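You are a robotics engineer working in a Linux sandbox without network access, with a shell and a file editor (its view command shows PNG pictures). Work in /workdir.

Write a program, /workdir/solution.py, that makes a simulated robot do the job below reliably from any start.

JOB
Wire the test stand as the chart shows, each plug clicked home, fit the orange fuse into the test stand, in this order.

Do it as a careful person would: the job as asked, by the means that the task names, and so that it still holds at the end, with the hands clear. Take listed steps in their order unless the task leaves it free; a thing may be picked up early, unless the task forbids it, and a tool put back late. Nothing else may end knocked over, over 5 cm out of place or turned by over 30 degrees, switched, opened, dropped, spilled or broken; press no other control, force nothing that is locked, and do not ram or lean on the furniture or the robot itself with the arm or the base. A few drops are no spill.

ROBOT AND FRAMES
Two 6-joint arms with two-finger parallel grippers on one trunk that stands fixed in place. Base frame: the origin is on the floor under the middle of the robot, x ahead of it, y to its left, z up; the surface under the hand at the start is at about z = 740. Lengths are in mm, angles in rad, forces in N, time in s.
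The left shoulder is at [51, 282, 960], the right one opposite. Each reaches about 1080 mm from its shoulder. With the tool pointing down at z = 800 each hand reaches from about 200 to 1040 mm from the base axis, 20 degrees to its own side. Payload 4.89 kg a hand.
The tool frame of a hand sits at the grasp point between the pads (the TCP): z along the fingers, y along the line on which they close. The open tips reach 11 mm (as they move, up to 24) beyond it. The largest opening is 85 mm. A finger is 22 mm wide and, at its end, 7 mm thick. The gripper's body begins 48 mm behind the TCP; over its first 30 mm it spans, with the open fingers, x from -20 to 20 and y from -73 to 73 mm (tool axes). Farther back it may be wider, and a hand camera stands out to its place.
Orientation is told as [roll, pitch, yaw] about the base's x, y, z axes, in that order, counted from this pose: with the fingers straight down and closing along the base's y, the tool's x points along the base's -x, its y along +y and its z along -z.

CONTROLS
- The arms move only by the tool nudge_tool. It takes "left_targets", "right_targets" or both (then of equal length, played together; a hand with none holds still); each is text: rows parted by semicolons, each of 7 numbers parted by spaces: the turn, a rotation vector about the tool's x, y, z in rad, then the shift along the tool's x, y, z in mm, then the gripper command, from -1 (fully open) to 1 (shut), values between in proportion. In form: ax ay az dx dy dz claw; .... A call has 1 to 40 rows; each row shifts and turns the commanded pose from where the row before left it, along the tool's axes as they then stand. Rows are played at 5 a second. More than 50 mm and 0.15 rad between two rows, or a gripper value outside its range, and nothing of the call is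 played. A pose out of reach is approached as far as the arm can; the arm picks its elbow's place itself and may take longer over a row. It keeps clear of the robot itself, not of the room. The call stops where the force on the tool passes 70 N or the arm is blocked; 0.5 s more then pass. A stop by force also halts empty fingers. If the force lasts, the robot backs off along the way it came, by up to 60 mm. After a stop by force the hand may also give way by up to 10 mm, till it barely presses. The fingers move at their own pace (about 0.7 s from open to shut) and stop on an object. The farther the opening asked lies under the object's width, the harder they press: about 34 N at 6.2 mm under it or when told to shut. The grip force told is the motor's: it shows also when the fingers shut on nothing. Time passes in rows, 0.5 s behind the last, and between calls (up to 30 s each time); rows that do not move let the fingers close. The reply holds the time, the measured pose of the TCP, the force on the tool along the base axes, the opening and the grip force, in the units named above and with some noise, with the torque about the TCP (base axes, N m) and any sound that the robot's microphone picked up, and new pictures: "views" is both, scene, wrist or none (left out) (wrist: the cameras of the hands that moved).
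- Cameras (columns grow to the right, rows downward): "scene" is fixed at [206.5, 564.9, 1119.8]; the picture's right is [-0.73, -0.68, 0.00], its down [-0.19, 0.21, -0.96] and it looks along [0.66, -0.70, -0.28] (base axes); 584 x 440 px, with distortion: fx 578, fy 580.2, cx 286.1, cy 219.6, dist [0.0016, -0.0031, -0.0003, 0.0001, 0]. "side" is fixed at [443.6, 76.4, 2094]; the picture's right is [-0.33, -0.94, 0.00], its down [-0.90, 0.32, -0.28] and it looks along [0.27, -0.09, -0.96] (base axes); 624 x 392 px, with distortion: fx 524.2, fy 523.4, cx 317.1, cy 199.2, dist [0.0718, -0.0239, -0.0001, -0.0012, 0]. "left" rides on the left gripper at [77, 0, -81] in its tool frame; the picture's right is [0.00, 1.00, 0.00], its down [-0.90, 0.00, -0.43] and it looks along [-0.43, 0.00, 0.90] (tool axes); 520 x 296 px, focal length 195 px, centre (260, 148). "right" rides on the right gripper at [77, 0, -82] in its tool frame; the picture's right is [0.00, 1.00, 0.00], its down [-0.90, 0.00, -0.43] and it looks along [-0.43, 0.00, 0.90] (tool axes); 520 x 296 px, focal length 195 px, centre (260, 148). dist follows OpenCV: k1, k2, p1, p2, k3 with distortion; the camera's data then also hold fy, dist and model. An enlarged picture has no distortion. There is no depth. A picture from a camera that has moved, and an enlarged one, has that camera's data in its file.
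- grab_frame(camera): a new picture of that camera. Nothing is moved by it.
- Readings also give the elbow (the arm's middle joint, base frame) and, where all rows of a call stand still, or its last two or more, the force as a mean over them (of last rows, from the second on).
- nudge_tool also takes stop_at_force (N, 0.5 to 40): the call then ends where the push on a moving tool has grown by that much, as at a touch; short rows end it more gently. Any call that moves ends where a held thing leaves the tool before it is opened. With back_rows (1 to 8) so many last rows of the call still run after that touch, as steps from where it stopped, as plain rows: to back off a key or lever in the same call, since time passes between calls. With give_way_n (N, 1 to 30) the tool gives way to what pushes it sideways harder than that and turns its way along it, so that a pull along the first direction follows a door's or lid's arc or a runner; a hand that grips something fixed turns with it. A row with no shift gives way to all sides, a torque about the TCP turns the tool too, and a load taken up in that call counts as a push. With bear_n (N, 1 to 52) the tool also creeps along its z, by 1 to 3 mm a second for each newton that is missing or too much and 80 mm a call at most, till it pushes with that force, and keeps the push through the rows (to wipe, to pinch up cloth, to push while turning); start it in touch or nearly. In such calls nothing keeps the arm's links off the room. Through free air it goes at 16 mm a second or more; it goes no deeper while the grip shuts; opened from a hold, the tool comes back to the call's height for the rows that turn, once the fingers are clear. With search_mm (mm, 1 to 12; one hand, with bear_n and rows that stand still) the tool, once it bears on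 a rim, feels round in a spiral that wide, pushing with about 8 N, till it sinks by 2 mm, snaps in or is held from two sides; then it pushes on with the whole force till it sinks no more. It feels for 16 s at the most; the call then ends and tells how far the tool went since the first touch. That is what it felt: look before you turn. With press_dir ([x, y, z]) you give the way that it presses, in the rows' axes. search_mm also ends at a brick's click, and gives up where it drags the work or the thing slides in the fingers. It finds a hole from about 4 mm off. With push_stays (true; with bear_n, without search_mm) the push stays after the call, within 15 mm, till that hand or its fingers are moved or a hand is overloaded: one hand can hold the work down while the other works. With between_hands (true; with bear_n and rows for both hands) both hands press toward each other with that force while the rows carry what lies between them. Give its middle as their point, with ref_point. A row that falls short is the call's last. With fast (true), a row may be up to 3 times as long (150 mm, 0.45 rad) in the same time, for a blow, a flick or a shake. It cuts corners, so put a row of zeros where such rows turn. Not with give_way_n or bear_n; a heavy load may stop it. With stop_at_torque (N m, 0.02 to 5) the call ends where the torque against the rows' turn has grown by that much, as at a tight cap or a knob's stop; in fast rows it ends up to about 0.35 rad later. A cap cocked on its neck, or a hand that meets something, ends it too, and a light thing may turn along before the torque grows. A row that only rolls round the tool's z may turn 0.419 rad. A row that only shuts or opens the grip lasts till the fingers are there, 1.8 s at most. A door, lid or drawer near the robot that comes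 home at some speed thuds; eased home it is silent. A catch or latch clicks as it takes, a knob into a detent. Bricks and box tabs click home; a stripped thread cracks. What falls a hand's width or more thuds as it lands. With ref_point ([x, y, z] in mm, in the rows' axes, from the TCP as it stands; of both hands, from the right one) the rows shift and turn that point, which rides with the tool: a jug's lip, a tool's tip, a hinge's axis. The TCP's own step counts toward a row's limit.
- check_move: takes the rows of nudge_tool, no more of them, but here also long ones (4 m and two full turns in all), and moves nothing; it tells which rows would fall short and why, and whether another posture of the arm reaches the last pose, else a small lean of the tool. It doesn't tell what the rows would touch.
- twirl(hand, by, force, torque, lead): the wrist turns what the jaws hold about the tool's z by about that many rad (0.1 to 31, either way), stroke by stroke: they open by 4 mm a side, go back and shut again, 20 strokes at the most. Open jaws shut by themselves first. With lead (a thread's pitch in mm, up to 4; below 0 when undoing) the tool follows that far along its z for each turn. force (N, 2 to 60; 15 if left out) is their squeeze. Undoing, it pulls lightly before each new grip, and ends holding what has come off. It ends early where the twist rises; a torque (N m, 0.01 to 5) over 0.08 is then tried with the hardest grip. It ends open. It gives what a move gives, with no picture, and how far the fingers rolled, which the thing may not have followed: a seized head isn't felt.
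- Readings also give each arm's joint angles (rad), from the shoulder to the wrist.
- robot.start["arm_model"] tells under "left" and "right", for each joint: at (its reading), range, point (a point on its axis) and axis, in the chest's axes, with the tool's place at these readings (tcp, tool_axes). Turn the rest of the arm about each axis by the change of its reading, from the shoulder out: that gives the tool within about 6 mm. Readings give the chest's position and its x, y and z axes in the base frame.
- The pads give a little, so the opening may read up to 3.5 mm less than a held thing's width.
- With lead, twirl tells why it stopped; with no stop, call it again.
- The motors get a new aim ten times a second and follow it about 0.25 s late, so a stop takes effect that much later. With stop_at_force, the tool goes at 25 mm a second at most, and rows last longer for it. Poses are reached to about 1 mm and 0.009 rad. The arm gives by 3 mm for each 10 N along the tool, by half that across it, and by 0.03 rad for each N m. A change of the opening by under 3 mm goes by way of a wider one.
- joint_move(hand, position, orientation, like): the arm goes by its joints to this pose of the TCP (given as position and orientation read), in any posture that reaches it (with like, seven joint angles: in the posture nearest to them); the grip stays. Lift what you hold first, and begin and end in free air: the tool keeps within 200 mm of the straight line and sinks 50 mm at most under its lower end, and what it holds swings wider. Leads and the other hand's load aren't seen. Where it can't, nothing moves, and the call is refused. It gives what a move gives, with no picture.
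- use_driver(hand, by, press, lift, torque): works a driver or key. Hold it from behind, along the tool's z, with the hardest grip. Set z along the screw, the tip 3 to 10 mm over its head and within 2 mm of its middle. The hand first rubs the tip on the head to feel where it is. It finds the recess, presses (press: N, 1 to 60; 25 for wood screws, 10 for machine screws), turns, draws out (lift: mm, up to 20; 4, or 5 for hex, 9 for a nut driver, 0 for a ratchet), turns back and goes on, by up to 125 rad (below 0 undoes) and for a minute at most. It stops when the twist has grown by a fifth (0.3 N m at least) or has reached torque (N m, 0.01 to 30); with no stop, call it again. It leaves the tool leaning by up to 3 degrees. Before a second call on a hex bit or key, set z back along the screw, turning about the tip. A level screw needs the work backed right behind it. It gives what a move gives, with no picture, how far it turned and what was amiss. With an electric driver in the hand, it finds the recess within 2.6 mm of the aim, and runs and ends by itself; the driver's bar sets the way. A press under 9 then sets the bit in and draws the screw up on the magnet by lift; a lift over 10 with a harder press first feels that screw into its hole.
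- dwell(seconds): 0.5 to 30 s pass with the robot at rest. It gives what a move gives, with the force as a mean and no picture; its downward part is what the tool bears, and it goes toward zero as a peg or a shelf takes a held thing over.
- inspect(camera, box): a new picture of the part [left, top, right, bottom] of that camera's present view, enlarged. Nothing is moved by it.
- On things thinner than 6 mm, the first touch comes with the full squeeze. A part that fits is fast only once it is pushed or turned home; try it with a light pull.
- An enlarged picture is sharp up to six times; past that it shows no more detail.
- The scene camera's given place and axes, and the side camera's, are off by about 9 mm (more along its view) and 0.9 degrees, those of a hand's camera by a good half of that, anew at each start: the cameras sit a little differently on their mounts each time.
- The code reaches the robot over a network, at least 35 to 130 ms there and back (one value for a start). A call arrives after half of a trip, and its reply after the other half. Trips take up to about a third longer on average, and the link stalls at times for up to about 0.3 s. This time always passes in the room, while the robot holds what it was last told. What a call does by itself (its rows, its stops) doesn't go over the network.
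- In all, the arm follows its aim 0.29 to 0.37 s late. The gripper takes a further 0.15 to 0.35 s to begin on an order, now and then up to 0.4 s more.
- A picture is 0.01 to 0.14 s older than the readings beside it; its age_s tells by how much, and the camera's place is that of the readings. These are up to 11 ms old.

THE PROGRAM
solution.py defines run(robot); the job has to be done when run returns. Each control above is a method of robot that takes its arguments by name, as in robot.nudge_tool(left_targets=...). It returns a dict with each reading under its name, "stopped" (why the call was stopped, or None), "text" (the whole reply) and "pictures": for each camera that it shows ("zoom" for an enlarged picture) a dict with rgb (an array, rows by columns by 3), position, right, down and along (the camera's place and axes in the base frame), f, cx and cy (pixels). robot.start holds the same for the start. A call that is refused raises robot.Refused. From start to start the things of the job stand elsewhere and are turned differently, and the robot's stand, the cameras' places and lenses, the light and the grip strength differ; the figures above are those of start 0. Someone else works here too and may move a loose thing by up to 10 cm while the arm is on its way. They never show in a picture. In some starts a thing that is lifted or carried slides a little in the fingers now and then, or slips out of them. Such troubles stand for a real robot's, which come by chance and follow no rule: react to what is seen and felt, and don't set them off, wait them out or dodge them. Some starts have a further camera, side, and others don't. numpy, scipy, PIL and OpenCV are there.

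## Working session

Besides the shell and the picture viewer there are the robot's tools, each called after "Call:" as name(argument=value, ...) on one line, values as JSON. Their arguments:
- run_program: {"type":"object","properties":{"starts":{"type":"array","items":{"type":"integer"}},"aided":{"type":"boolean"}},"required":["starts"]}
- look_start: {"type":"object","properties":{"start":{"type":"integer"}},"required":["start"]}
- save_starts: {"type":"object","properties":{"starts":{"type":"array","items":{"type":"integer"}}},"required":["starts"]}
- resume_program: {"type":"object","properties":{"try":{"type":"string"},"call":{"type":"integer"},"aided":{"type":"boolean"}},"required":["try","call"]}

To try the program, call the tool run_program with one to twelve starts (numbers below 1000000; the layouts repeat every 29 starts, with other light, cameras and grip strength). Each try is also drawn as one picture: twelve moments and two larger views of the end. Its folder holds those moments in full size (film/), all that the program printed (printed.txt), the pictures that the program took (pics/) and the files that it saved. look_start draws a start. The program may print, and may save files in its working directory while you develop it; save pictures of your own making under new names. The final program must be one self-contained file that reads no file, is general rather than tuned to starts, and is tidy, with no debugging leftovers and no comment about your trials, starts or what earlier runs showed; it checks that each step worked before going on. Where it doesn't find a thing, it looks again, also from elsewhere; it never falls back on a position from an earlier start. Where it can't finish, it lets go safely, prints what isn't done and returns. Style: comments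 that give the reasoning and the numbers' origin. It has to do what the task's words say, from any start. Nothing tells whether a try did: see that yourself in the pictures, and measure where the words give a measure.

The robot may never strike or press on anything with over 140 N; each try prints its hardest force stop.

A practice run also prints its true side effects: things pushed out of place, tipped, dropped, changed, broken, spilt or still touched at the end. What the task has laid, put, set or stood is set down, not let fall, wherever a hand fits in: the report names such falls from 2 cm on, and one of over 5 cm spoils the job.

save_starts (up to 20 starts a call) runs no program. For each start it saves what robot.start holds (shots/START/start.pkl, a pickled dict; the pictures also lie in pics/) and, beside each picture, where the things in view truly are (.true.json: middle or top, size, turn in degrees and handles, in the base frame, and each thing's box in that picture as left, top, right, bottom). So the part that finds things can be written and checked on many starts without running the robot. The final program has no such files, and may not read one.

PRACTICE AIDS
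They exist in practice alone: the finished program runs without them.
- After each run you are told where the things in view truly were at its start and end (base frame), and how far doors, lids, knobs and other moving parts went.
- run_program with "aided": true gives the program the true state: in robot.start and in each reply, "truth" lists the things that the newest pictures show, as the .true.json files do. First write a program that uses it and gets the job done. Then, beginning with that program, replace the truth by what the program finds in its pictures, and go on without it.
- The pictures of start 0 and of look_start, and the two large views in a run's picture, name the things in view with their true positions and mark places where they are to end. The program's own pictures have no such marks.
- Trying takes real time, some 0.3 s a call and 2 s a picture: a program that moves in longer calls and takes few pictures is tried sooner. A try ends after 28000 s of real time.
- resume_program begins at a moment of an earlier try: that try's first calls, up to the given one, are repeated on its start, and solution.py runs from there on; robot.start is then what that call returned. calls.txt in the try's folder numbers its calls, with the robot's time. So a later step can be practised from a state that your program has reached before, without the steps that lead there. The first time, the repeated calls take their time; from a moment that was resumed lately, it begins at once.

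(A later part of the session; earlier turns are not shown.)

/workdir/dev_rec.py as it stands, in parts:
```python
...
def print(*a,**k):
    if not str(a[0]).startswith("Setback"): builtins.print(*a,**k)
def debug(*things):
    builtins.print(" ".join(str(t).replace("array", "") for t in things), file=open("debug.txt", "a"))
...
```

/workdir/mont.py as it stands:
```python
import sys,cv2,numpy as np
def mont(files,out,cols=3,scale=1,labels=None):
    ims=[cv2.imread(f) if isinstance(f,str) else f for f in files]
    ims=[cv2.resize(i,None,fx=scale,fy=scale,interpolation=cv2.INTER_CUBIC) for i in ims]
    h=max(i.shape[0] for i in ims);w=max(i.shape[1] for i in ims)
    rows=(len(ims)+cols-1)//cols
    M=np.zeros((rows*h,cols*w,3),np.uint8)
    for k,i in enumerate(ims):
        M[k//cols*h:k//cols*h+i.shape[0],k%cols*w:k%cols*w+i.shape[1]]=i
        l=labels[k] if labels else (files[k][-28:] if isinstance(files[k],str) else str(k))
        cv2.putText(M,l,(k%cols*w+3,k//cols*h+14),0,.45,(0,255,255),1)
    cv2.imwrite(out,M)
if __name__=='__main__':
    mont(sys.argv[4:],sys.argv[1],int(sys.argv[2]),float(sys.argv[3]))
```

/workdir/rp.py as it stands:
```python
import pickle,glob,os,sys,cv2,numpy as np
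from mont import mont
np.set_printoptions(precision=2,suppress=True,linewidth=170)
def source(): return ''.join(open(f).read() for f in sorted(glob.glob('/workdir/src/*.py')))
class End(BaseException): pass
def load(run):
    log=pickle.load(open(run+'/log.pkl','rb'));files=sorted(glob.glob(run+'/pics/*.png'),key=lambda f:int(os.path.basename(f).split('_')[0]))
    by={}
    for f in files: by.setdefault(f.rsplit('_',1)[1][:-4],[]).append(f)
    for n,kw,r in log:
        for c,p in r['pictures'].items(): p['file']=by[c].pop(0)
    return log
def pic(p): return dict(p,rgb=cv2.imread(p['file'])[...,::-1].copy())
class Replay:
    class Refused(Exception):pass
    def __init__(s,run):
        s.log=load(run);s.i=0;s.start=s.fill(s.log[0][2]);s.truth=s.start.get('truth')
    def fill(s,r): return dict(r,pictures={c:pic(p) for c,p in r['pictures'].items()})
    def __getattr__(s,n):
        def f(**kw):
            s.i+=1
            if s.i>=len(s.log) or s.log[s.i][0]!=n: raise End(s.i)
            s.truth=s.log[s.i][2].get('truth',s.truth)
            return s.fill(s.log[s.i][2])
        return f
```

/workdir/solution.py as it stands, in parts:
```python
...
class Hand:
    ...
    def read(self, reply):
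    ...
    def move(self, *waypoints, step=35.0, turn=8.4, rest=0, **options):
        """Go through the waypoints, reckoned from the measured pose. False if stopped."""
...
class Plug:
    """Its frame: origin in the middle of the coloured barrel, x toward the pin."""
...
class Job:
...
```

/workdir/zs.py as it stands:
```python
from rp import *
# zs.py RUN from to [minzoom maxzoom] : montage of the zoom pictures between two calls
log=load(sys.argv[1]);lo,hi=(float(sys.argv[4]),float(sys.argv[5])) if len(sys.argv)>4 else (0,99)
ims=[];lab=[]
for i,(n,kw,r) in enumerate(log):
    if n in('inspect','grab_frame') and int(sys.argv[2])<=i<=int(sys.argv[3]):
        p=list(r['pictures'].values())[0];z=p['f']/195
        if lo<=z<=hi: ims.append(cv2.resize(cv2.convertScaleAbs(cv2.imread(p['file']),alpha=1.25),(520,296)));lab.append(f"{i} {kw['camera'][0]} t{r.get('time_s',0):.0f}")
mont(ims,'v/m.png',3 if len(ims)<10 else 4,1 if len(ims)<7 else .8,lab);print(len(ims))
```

```bash
cd /workdir; grep -n -v "^track\|^ready\|^far\|^hover\|^gap" runs/021_start12/debug.txt | sed -n 8,80p | cut -c1-170
```

```text
9:examine red plug (([-16.9,  96.2,   6.5]), ([76.3,  0. , -0. ])) 0.94 [-0.5  1.2  1. ]
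10:rake [ 90.  -0. -35.] [-11.74   0.    20.13] True 7.877002853559361
11:raked False [ 0.5 -0.3  0.2]
12:SETBACK the red plug had to be drawn off the stand first
13:options [('POWER', (([-17.2,  94.8,   6.5]), ([77.5,  0. ,  0. ]))), ('OUT', (([-162.7,   88.1,    6.5]), ([117.5,   0. ,   0. ])))]
14:examine red plug (([-16.8,  96.2,   6.5]), ([76.3,  0. , -0. ])) 0.9 [-0.4  1.2  1. ]
15:rake [ 90.  -0. -35.] [-11.74   0.    20.13] True 7.977002853559384
16:raked False [0.4 0.9 0.3]
17:SETBACK the red plug had to be drawn off the stand first
18:options [('POWER', (([-16.7,  95.3,   6.5]), ([77.5,  0. ,  0. ]))), ('OUT', (([-163.1,   88.6,    6.5]), ([117.5,   0. ,   0. ])))]
20:examine red plug (([-162.7,   89.5,    6.5]), ([118.,   0.,   0.])) 0.9 [ 0.4  0.6 -0. ]
21:plan right 6.0 [ 0. 15.  0.] [-6.24  0.   20.64] 26
23:down [-0.47  0.31  1.  ] False [ 0.2  1.1 -0.6]
24:grip 13.0 [-0.2  0.7 -0.2]
30:pushed [-0.74 -0.92 -2.89] [ 8.98 -0.72 -3.1 ] True
31:options [('POWER', (([-23.2, 104.3,   6.5]), ([7.3, 0. , 0. ])))]
33:examine red plug (([-23.2, 104.6,   6.5]), ([ 7.9, -0. ,  0. ])) 0.92 [0.1 1.6 1. ]
34:plan right 1.5 [ 0. 15.  0.] [-6.24  0.   20.64] 18.5
36:down [-0.46 -0.2  -1.08] False [0.1 0.3 0.4]
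37:grip 12.8 [ 0.2 -0.4 -0.3]
43:pushed [ 0.61 -0.72 -0.15] [-11.14  -2.89   3.  ] True
44:options [('SIGNAL', (([-54.3, 290.8,   6.5]), ([97.4,  0. ,  0. ]))), ('SERVO', (([-94.6, 286.7,   6.5]), ([97.4,  0. ,  0. ])))]
45:examine blue plug (([-55.3, 293. ,   6.5]), ([95.5,  0. , -0. ])) 0.91 [ 1.2 -0.4 -0. ]
46:aside left 5.3 [ 0. -0.  0.] [ 0.    0.   18.62] 26 (([-152. ,  194.9,    6.5]), ([-0.,  0.,  0.]))
48:down [ 0.54  1.17 -1.18] False [ 0.2 -0.2  0.3]
49:grip 12.7 [ 0.4 -1.  -0.4]
50:options [('SIGNAL', (([-114.5,  290.3,    6.5]), ([87.4,  0. ,  0. ]))), ('SERVO', (([-188.5,  248.6,    6.5]), ([77.4,  0. ,  0. ])))]
52:examine blue plug (([-116.8,  291.2,    6.5]), ([81.8, -0. , -0. ])) 0.91 [-0.3  0.4 -0. ]
53:plan right 6.0 [ 0. 15.  0.] [-6.24  0.   20.64] 26
55:down [0.02 0.28 0.04] False [ 0.1 -0.8  0.3]
56:grip 12.9 [ 0.2  0.  -0.1]
60:pushed [-12.41  -0.63  -1.46] [-0.62 -0.37  1.3 ] False
61:searched [-1.29 -1.18  0.73] [0.42 0.48 0.8 ] False stopped in row 1 (right hand): it sank and bears again, or is held from two sides; the commanded pose is now the me
62:pushed [ 0.55 -1.22  0.74] [-18.25  -0.79   2.9 ] True
63:options [('SERVO', (([-243.7,  158.6,    6.5]), ([-82.6,   0. ,   0. ])))]
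65:SETBACK the blue plug is no longer where it was seen
66:options [('SERVO', (([-244.6,  158.7,    6.5]), ([-82.6,   0. ,   0. ])))]
68:SETBACK the blue plug is no longer where it was seen
69:options [('SERVO', (([-243.5,  159.7,    6.5]), ([-82.6,   0. ,   0. ])))]
71:SETBACK the blue plug is no longer where it was seen
72:options [('SERVO', (([-243.5,  159.7,    6.5]), ([-82.6,   0. ,   0. ])))]
74:SETBACK the blue plug is no longer where it was seen
75:options [('SERVO', (([-243.6,  158.6,    6.5]), ([-82.6,   0. ,   0. ])))]
77:SETBACK the blue plug is no longer where it was seen
78:options [('SERVO', (([-242.4,  159.6,    6.5]), ([-92.6,   0. ,   0. ])))]
80:SETBACK the blue plug is no longer where it was seen
81:options [('SERVO', (([-243.4,  159.7,    6.5]), ([-82.6,   0. ,   0. ])))]
83:SETBACK the blue plug is no longer where it was seen
84:options [('MOTOR', (([ -87.5, -151.7,    6.5]), ([67.4,  0. ,  0. ]))), ('IN', (([ -51.2, -167.4,    6.5]), ([67.4,  0. ,  0. ])))]
86:examine yellow plug (([ -86.1, -149.7,    6.5]), ([67.2,  0. ,  0. ])) 0.95 [-0.3  1.3  1. ]
87:plan right 5.2 [ 0. 15.  0.] [-6.24  0.   20.64] 22
89:down [ 1.42 -0.54  0.18] False [-0.4  0.  -0.4]
90:grip 12.9 [ 0.9  0.4 -0.3]
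95:pushed [ 1.   -1.15 -0.25] [-9.7  -4.28  0.7 ] True
96:options [('IN', (([ -35.8, -155.3,    6.5]), ([-2.5,  0. ,  0. ])))]
98:examine yellow plug (([ -35. , -155.9,    6.5]), ([-2.1, -0. ,  0. ])) 0.92 [ 0.3  1.4 -0. ]
99:plan right 6.0 [ 0. 15.  0.] [-6.24  0.   20.64] 26
101:down [ 0.63 -1.07 -0.85] False [ 0.5  0.  -0.3]
102:grip 13.0 [0.3 0.4 0.7]
106:pushed [-0.06 -0.96 -1.08] [-13.08  -1.62   1.9 ] True
113:options [('SERVO', (([-246. ,  158.5,    6.5]), ([-82.5,   0. ,   0. ])))]
115:SETBACK the blue plug is no longer where it was seen
116:options [('SERVO', (([-244. ,  158.4,    6.5]), ([-82.5,   0. ,   0. ])))]
118:SETBACK the blue plug is no longer where it was seen
119:options [('SERVO', (([-244.7,  158.6,    6.5]), ([-82.5,   0. ,   0. ])))]
121:SETBACK the blue plug is no longer where it was seen
122:options [('SERVO', (([-243.8,  158.5,    6.5]), ([-82.5,   0. ,   0. ])))]
124:SETBACK the blue plug is no longer where it was seen
125:options [('SERVO', (([-244.8,  158.6,    6.5]), ([-82.5,   0. ,   0. ])))]
127:SETBACK the blue plug is no longer where it was seen
128:options [('SERVO', (([-243.9,  158.5,    6.5]), ([-82.5,   0. ,   0. ])))]
130:SETBACK the blue plug is no longer where it was seen
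131:options [('SERVO', (([-244. ,  158.4,    6.5]), ([-82.5,   0. ,   0. ])))]
```

```bash
cd /workdir; python3 zs.py runs/021_start12 28 215 1.6 1.75; cp v/m.png v/m1.png; grep -n -v "^track\|^ready\|^far\|^hover\|^gap" runs/021_start22/debug.txt | grep -A32 -m1 "MOTOR" | cut -c1-170
```

```text
20
65:options [('MOTOR', (([-142. , -138. ,    6.5]), ([120.,   0.,   0.]))), ('IN', (([-108. , -118. ,    6.5]), ([120.,   0.,   0.])))]
67:examine yellow plug (([-143. , -136.7,    6.5]), ([120.4,   0. ,  -0. ])) 0.91 [-0.2 -0.4  0.3]
68:plan right 5.2 [ 0. 15.  0.] [-6.24  0.   20.64] 22
70:down [ 0.45 -0.2  -0.31] False [ 0.3  0.2 -0.1]
71:grip 12.7 [-0.1  0.  -0.4]
74:pushed [ 0.68 -0.21 -0.78] [-11.1   0.3   1.3] True
75:options [('IN', (([-53.6, -77.4,   6.5]), ([40.,  0.,  0.])))]
77:examine yellow plug (([-52.3, -77.9,   6.5]), ([33.7,  0. , -0. ])) 0.79 [ 0.1  0.9 -0.7]
78:examine yellow plug (([-52.3, -77.9,   6.5]), ([33.9,  0. , -0. ])) 0.78 [ 0.1  0.9 -0.7]
79:aside right -5.0 [ 0. 28.  0.] [-7.12  0.   20.96] 26 (([ -65. , -162.3,    6.5]), ([-0.,  0.,  0.]))
81:down [-0.18  0.25 -1.68] False [ 0.3 -1.6  3.4]
82:grip 2.5 [0.9 0.5 2.2]
83:SETBACK the fingers did not close on the yellow plug alone
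84:options [('IN', (([ -25.5, -109.6,    6.5]), ([10.,  0.,  0.])))]
85:examine yellow plug (([ -24. , -109.7,    6.5]), ([ 6.1, -0. , -0. ])) 0.88 [-0.7  0.6  0.3]
86:rake [ 90.  -0. -35.] [-5.74 -2.6  20.13] True 8.39799748543669
87:raked False [-0.5  0.  -0.2]
88:SETBACK the yellow plug had to be drawn off the stand first
89:options [('IN', (([ -24.5, -110.6,    6.5]), ([-0.,  0.,  0.])))]
90:examine yellow plug (([ -24.1, -110.2,    6.5]), ([ 0.9, -0. , -0. ])) 0.91 [0.2 0.1 0.3]
91:rake [ 90.  -0. -35.] [-5.74 -2.6  20.13] True 8.597997485436736
92:raked False [ 0.2 -0.1  0.1]
93:SETBACK the yellow plug had to be drawn off the stand first
94:options [('IN', (([ -24.5, -111.6,    6.5]), ([-0.,  0.,  0.])))]
95:examine yellow plug (([ -24.1, -111.9,    6.5]), ([ 1.3,  0. , -0. ])) 0.91 [0.1 0.5 0.3]
96:rake [ 90.  -0. -35.] [-5.74  0.   20.13] True 8.39799748543669
97:raked False [ 0.1 -0.2  0.7]
98:SETBACK the yellow plug had to be drawn off the stand first
99:options [('IN', (([ -24.5, -112.6,    6.5]), ([-0.,  0.,  0.])))]
100:examine yellow plug (([ -24.1, -112.2,    6.5]), ([ 0.2, -0. , -0. ])) 0.9 [0.1 0.1 0.3]
101:rake [ 90.  -0. -35.] [-5.74  0.   20.13] True 8.597997485436736
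102:raked False [-0.4  0.6  0. ]
103:SETBACK the yellow plug had to be drawn off the stand first
```

View /workdir/v/m1.png

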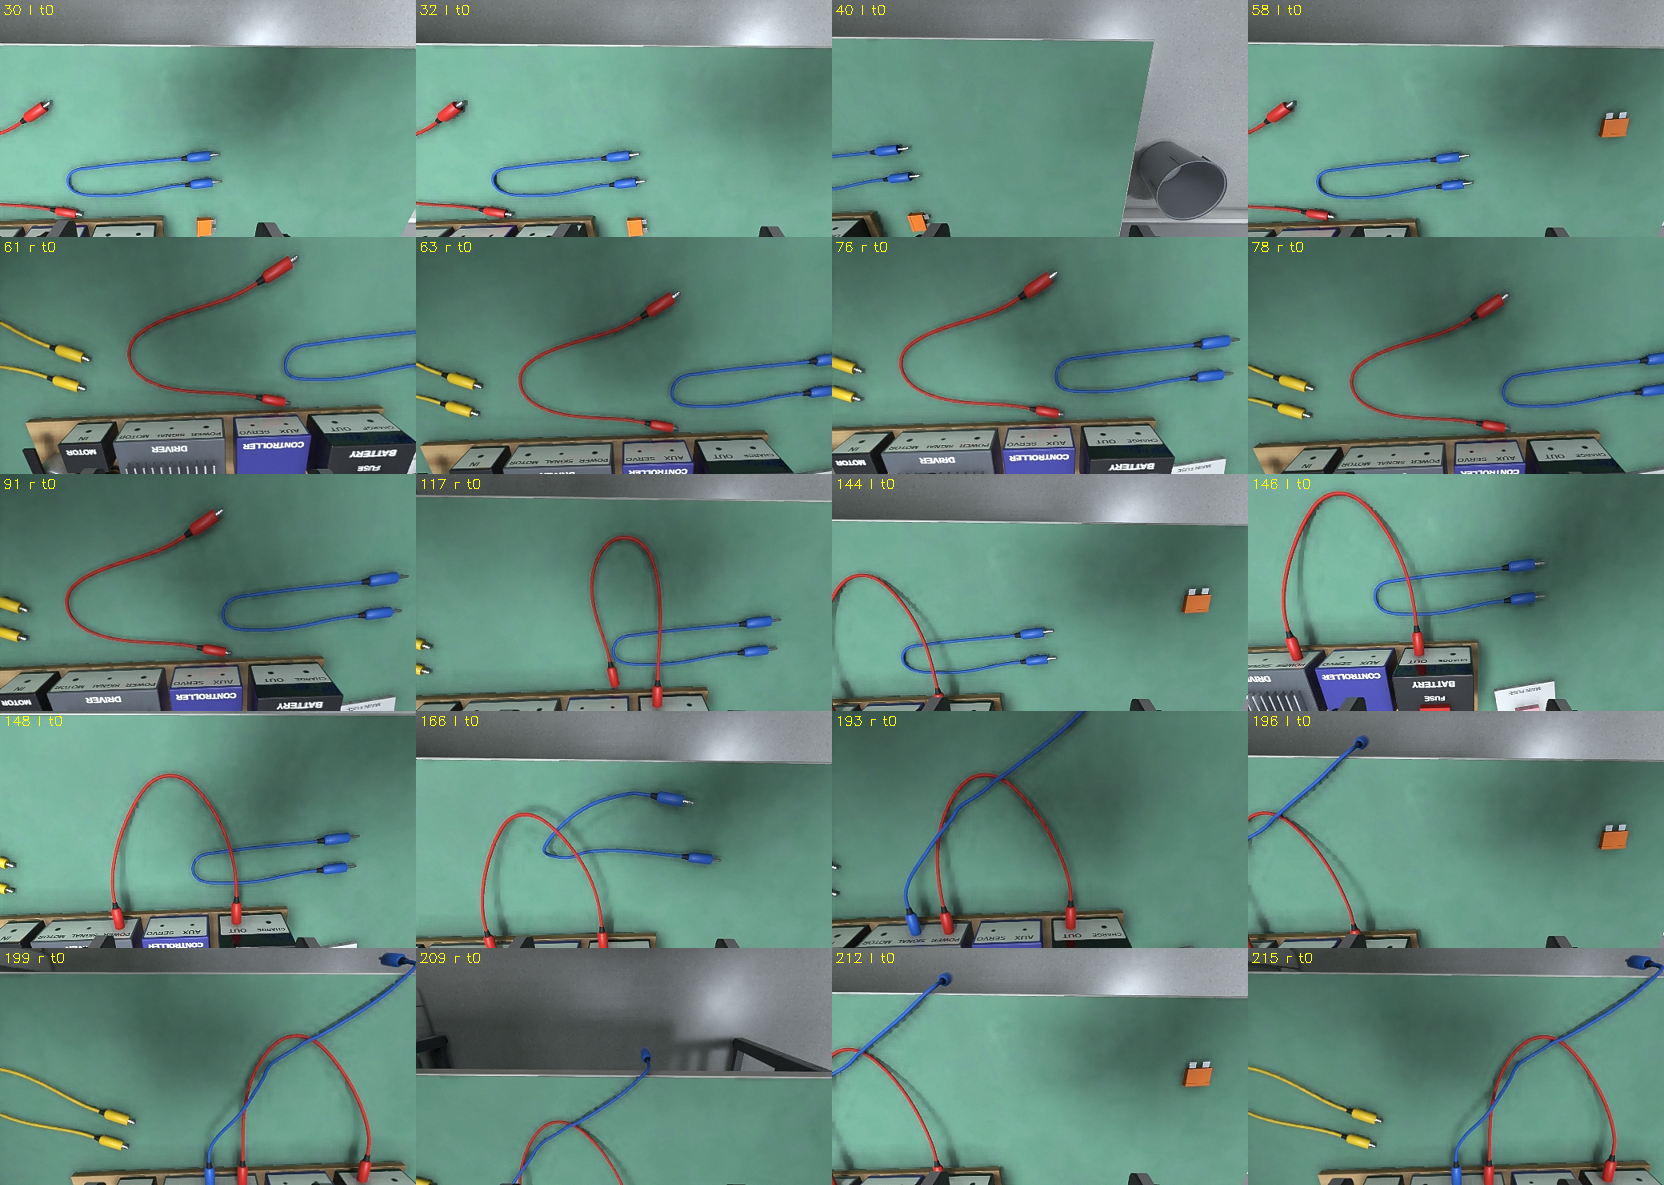

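```bash
cd /workdir; grep -n -v "^track\|^ready\|^far\|^hover\|^gap\|^down\|^grip" runs/021_start18/debug.txt | sed -n 1,62p | cut -c1-150; python3 zs.py runs/021_start18 100 480 1.6 1.75
```

```text
1:wall -574.0
2:examine orange fuse (([-154.8,  309.5,    6. ]), ([118.2,   6.4,   2.3])) 0.81 [ 0.8 -0.9  0.6]
3:examine orange fuse (([-154.4,  309.5,    4.8]), ([118.1,   1.6,  -0. ])) 0.71 [ 1.2 -0.9 -0.3]
4:aside left 6.0 [180.  -0.   0.] [-0.   -0.   21.68] 42 (([-130.1,  495. ,    4.8]), ([180. ,   1.6,   0. ]))
8:options [('POWER', (([-83.2, 126.6,   6.5]), ([71.6,  0. ,  0. ]))), ('OUT', (([-99.6, 140.2,   6.5]), ([61.6,  0. ,  0. ])))]
10:examine red plug (([-83.2, 130.7,   6.5]), ([77.6,  0. ,  0. ])) 0.9 [0.2 0.7 0.5]
12:examine red plug (([-83.2, 130.7,   6.5]), ([77.9,  0. ,  0. ])) 0.88 [ 0.8 -0.8  0.5]
13:examine red plug (([-83.8, 132.1,   6.5]), ([77.6,  0. ,  0. ])) 0.92 [0.2 0.7 0.5]
14:aside right -11.5 [ 0. 28.  0.] [-16.12   0.    20.96] 19 (([-171.8,  130.2,    6.5]), ([0., 0., 0.]))
18:options [('POWER', (([-122.5,  155.5,    6.5]), ([51.6,  0. ,  0. ]))), ('OUT', (([-190.9,  170.6,    6.5]), ([81.6,  0. ,  0. ])))]
20:examine red plug (([-121.4,  154.7,    6.5]), ([55.8,  0. , -0. ])) 0.87 [ 0.5  0.9 -0.5]
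21:plan right 6.0 [ 0. 15.  0.] [-6.24  0.   20.64] 26
30:pushed [ 0.28 -0.24 -0.02] [-11.8   -3.54   4.8 ] True
31:options [('OUT', (([-195.1,  172.4,    6.5]), ([101.6,   0. ,   0. ])))]
33:examine red plug (([-194.9,  172.1,    6.5]), ([98.3,  0. ,  0. ])) 0.88 [ 0.7  0.3 -0.5]
34:plan right 6.0 [ 0. 15.  0.] [-6.24  0.   20.64] 26
43:pushed [-0.04 -0.48  0.07] [-10.26  -1.5    1.2 ] True
44:options [('SIGNAL', (([-64.1, 303.3,   6.5]), ([111.6,   0. ,   0. ]))), ('SERVO', (([-102.8,  292.2,    6.5]), ([111.6,   0. ,   0. ])))]
46:examine blue plug (([-67. , 307.6,   6.5]), ([107.4,   0. ,   0. ])) 0.93 [ 0.8 -0.1  0.5]
47:plan right 4.6 [ 0. 15.  0.] [-6.24  0.   20.64] 26
53:pushed [-0.4  -0.29 -0.04] [-3.34 -2.3   0.1 ] True
54:options [('SERVO', (([-137.8,  235.9,    6.5]), ([111.6,   0. ,   0. ])))]
56:examine blue plug (([-138.2,  234.1,    9.4]), ([112.2,   9.5,   0. ])) 0.9 [ 0.3 -0.4  0.3]
57:plan right 6.0 [ 0. 15.  0.] [-6.24  0.   20.64] 26
64:pushed [-4.91 -0.37 -1.12] [ 1.07 -2.57 -0.8 ] False
65:pushed [-4.71 -0.27 -0.95] [-2.15 -1.76  0.5 ] False
66:pushed [-4.5  -0.24 -0.88] [-3.5 -3.4  0.4] False
67:SETBACK the blue plug did not snap home
68:options [('SERVO', (([-102. ,   97.4,    6.5]), ([51.6,  0. ,  0. ])))]
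70:examine blue plug (([-101.3,   98.7,    6.5]), ([49.3,  0. ,  0. ])) 0.91 [-0.1 -0.2 -0.5]
71:plan right 3.3 [ 0. 15.  0.] [-6.24  0.   20.64] 18.5
80:pushed [-3.34 -0.08 -0.12] [-0.71  0.28  1.4 ] False
81:pushed [-3.2  -0.13  0.13] [-2.81 -3.08  3.1 ] False
82:pushed [-3.09  0.06  0.21] [-4.96 -1.64  2.  ] False
83:SETBACK the blue plug did not snap home
84:options [('SERVO', (([-102. ,   98.7,    6.5]), ([51.6,  0. ,  0. ])))]
86:examine blue plug (([-101.8,   99.3,    6.5]), ([48.5, -0. ,  0. ])) 0.88 [ 0.8  0.5 -0.5]
87:plan right 3.6 [ 0. 15.  0.] [-6.24  0.   20.64] 18.5
96:pushed [-4.03 -0.13 -0.28] [-0.73  1.18  1.7 ] False
97:pushed [-4.   -0.04 -0.12] [-2.08 -0.86  3.5 ] False
98:pushed [-3.74 -0.26  0.12] [-3.46 -1.5   2.9 ] False
99:SETBACK the blue plug did not snap home
100:options [('SERVO', (([-95.8,  91.6,   6.5]), ([41.6,  0. ,  0. ])))]
102:examine blue plug (([-95.4,  91.9,   6.5]), ([40.4,  0. ,  0. ])) 0.88 [-0.  -0.1 -0.5]
104:examine blue plug (([-95.4,  92.3,   6.5]), ([40.2,  0. , -0. ])) 0.81 [ 0.7 -1.4 -0.5]
105:examine blue plug (([-96. ,  93.4,   6.5]), ([40.4,  0. , -0. ])) 0.85 [ 0.1 -0.2 -0.5]
106:aside right -7.8 [ 0. -0.  0.] [ 0.    0.   18.62] 26 (([-167.2,  -23.6,    6.5]), ([0., 0., 0.]))
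110:options [('SERVO', (([-166.5,  -12.6,    6.5]), ([41.6,  0. ,  0. ])))]
112:examine blue plug (([-165.3,  -13.3,    6.5]), ([35.9,  0. ,  0. ])) 0.79 [ 0.   0.6 -0.5]
114:examine blue plug (([-165.4,  -13.2,    6.5]), ([36.4, -0. , -0. ])) 0.79 [ 0.7 -0.7 -0.5]
115:examine blue plug (([-166.2,  -11.9,    6.5]), ([36.3,  0. , -0. ])) 0.79 [-0.1  0.7 -0.5]
116:aside right -4.4 [180.  28.   0.] [12.12 -0.   20.96] 19 (([-81.4,  75.9,   6.5]), ([80.,  0.,  0.]))
120:options [('SERVO', (([-83.4,  75.9,   6.5]), ([71.6,  0. ,  0. ])))]
122:examine blue plug (([-83.7,  75.5,  10. ]), ([66.7, 20.1, -0.9])) 0.89 [ 0.4  0.2 -0.3]
124:examine blue plug (([-84.2,  75.4,  10.6]), ([65.2, 22.8, -1.3])) 0.82 [ 0.9 -1.1  0.2]
125:examine blue plug (([-84.7,  76.7,  10.1]), ([67. , 19.7, -0.8])) 0.89 [ 0.4  0.2 -0.3]
126:aside right -7.9 [  0. -15.   0.] [ 8.99  0.   20.64] 19 (([-167.6,  -17.2,    6.5]), ([0., 0., 0.]))
130:options [('SERVO', (([-168.7,  -12.2,    6.5]), ([31.6,  0. ,  0. ])))]
132:examine blue plug (([-167.4,  -12.8,    6.5]), ([26.8,  0. , -0. ])) 0.8 [ 0.2 -0.1 -0.5]
134:examine blue plug (([-167.5,  -12.8,    6.5]), ([26.8,  0. , -0. ])) 0.76 [ 0.9 -1.5 -0.5]
135:examine blue plug (([-168.4,  -11.4,    6.5]), ([26.7,  0. ,  0. ])) 0.8 [ 0.  -0.  -0.5]
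136:aside right -3.4 [ 0. -0.  0.] [ 9.    0.   18.62] 19 (([-96.8,  90.8,   6.5]), ([0., 0., 0.]))
18
```

View /workdir/v/m.png

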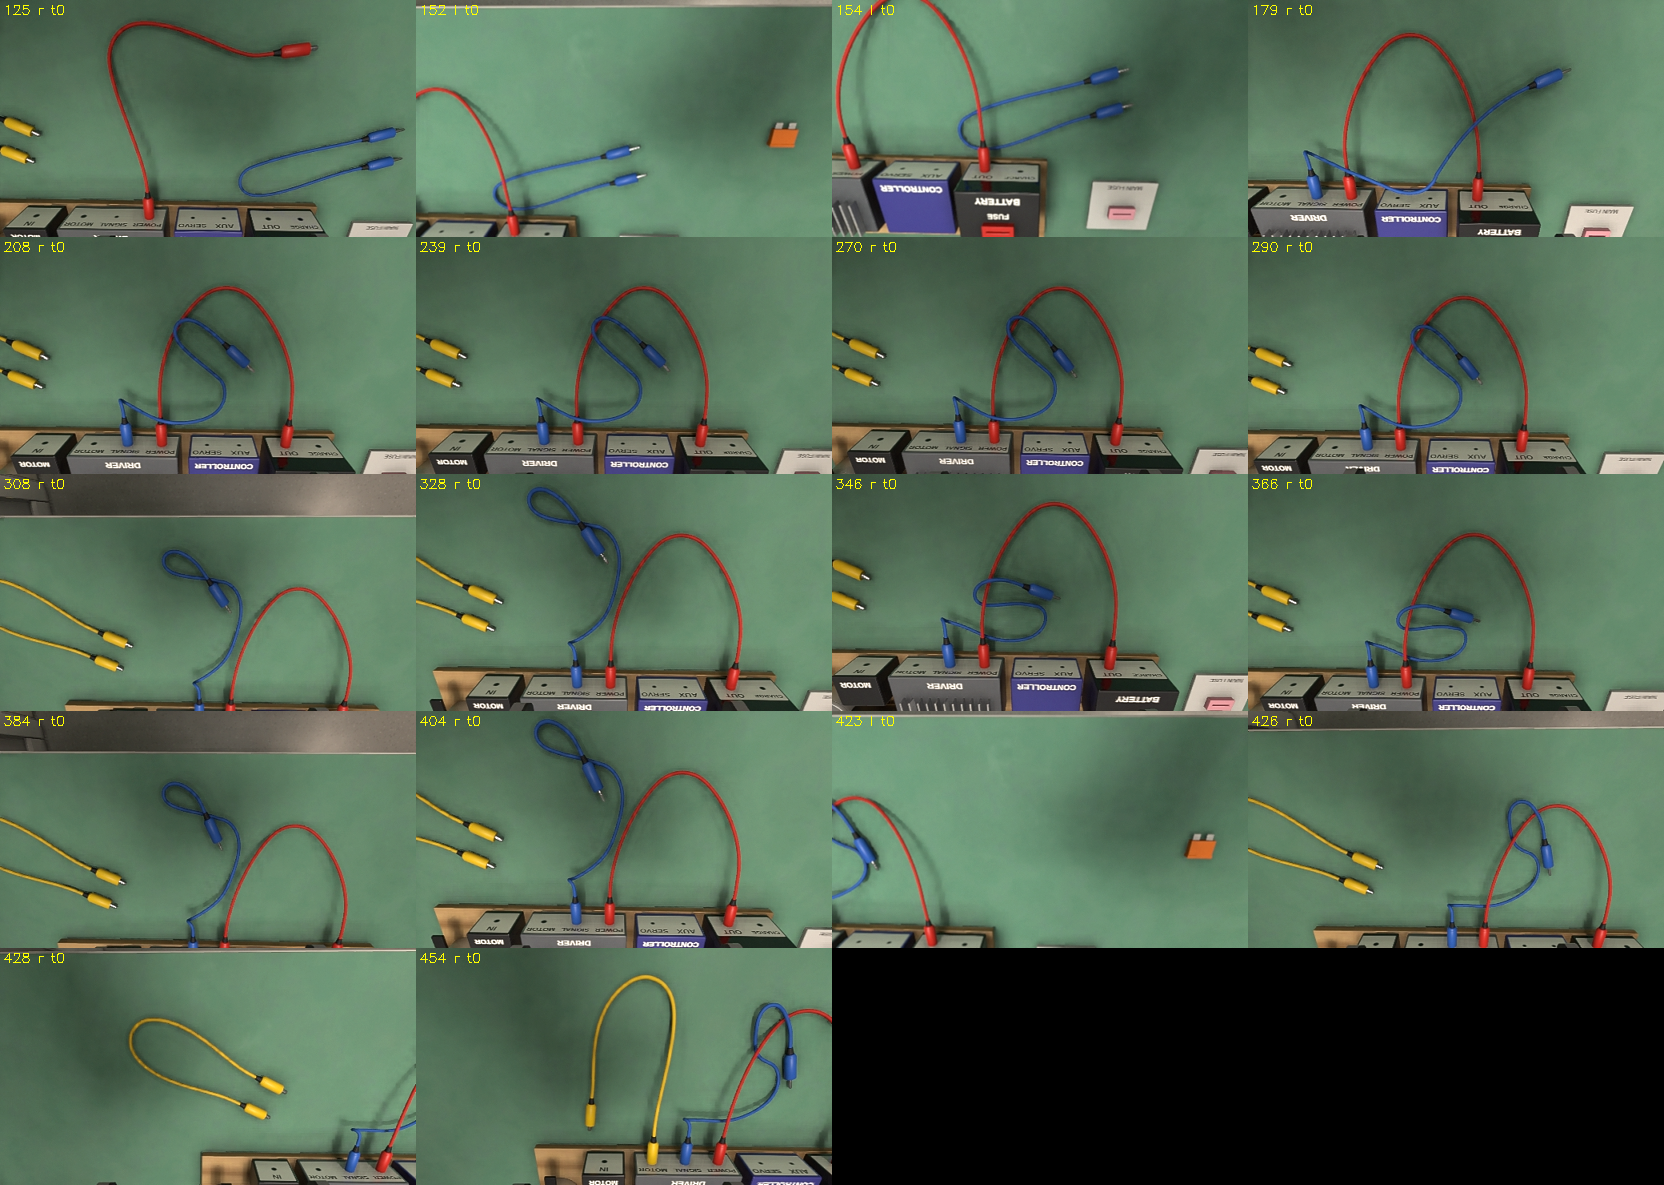

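```bash
cd /workdir; cat >> dev_rec.py <<'E'
def snapshot(job):
    d={k:v for k,v in job.__dict__.items() if k not in('robot','hands','left','right','active','load','filled')}
    d['_filled']={k:p.colour for k,p in job.filled.items()};d['_active']=job.active and job.active.name
    d['_hands']={h.name:{k:v for k,v in h.__dict__.items() if k!='robot'} for h in job.hands}
    import copy;return copy.deepcopy(d)
def restore(robot,d):
    job=Job.__new__(Job);job.robot=robot;job.load=None;d=dict(d);hs=d.pop('_hands')
    for n,hd in hs.items():
        h=Hand.__new__(Hand);h.__dict__.update(hd);h.robot=robot;h.read(robot.start);setattr(job,n,h)
    job.hands=(job.left,job.right);a=d.pop('_active');job.active=a and getattr(job,a)
    job.filled={k:Plug(c,k) for k,c in d.pop('_filled').items()};job.__dict__.update(d);return job
SNAPS=[]
def _wrap(name):
    f=getattr(Job,name)
    def g(self,*a):
        if self.load is None:
            SNAPS.append((len(self.robot.log)-1,name,a if name=='plug_in' else (),snapshot(self)));debug('STEP',len(self.robot.log)-1,name,*(a if name=='plug_in' else ()))
            pickle.dump(SNAPS,open('snaps.pkl','wb'))
        return f(self,*a)
    setattr(Job,name,g)
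for _n in('plug_in','fit_fuse','clear_fuse'): _wrap(_n)
E
cat > snap.py <<'E'
# snap.py SRC RUN : replay a run offline with that source, to get the job's state at each step
from rp import *
src=''.join(open(f).read() for f in sorted(glob.glob(f'/workdir/{sys.argv[1]}/*.py')))+open('/workdir/dev_rec.py').read()
run_=os.path.abspath(sys.argv[2]);R=Replay(run_);os.makedirs('/tmp/sn',exist_ok=True);os.chdir('/tmp/sn')
g={};exec(src,g);g['debug']=lambda *a:None
stop=int(sys.argv[3]) if len(sys.argv)>3 else 9999
rec=g['Recorder'](R);R.log=R.log[:stop]
try: g['_run'](rec)
except End as e: print('end',e)
pickle.dump(g['SNAPS'],open(run_+'/snaps.pkl','wb'));print(sys.argv[2],[(s[0],s[1][:4],*s[2]) for s in g['SNAPS']])
E
cat > mk.py <<'E'
# mk.py 'code' RUN:call ... : a solution.py that resumes from these states (told apart by the time) and runs code
from rp import *
import base64
states={}
for a in sys.argv[2:]:
    run,call=a.split(':');s=[s for s in pickle.load(open(f'runs/{run}/snaps.pkl','rb')) if s[0]==int(call)][0]
    log=pickle.load(open(f'runs/{run}/log.pkl','rb'));r=[r for n,k,r in log[:int(call)+1] if 'left_position' in r][-1]
    states[tuple(r['left_position']+r['right_position'])]=s[3]
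code=sys.argv[1]
open('solution.py','w').write(source()+open('dev_rec.py').read()+f'''
import base64
def _run(robot):
    S=pickle.loads(base64.b64decode({base64.b64encode(pickle.dumps(states))!r}))
    here=np.r_[robot.start['left_position'],robot.start['right_position']]
    key=min(S,key=lambda k:np.abs(here-k).sum());debug('state off',np.abs(here-key).max())
    job=restore(robot,S[key])
    for h in job.hands: h.move(rest=1)
'''+''.join('    '+l+'\n' for l in code.split('\n')))
E
(python3 snap.py old/src_021 runs/021_start12 260 & python3 snap.py old/src_021 runs/021_start18 260; wait; python3 snap.py old/src_021 runs/021_start22 330) 2>&1 | tail
```

```text
end 260
runs/021_start18 [(28, 'clea'), (56, 'plug', 'red'), (97, 'plug', 'red'), (123, 'plug', 'red'), (149, 'plug', 'blue'), (177, 'plug', 'blue'), (206, 'plug', 'blue'), (237, 'plug', 'blue')]
end 260
runs/021_start12 [(28, 'clea'), (56, 'plug', 'red'), (74, 'plug', 'red'), (89, 'plug', 'red'), (115, 'plug', 'red'), (141, 'plug', 'blue'), (164, 'plug', 'blue'), (191, 'plug', 'blue'), (207, 'plug', 'blue'), (223, 'plug', 'blue'), (239, 'plug', 'blue'), (255, 'plug', 'blue')]
end 330
runs/021_start22 [(28, 'clea'), (56, 'plug', 'red'), (79, 'plug', 'red'), (105, 'plug', 'red'), (131, 'plug', 'blue'), (160, 'plug', 'blue'), (186, 'plug', 'yellow'), (215, 'plug', 'yellow'), (240, 'plug', 'yellow'), (255, 'plug', 'yellow'), (270, 'plug', 'yellow'), (285, 'plug', 'yellow'), (300, 'plug', 'yellow'), (315, 'plug', 'yellow')]
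```

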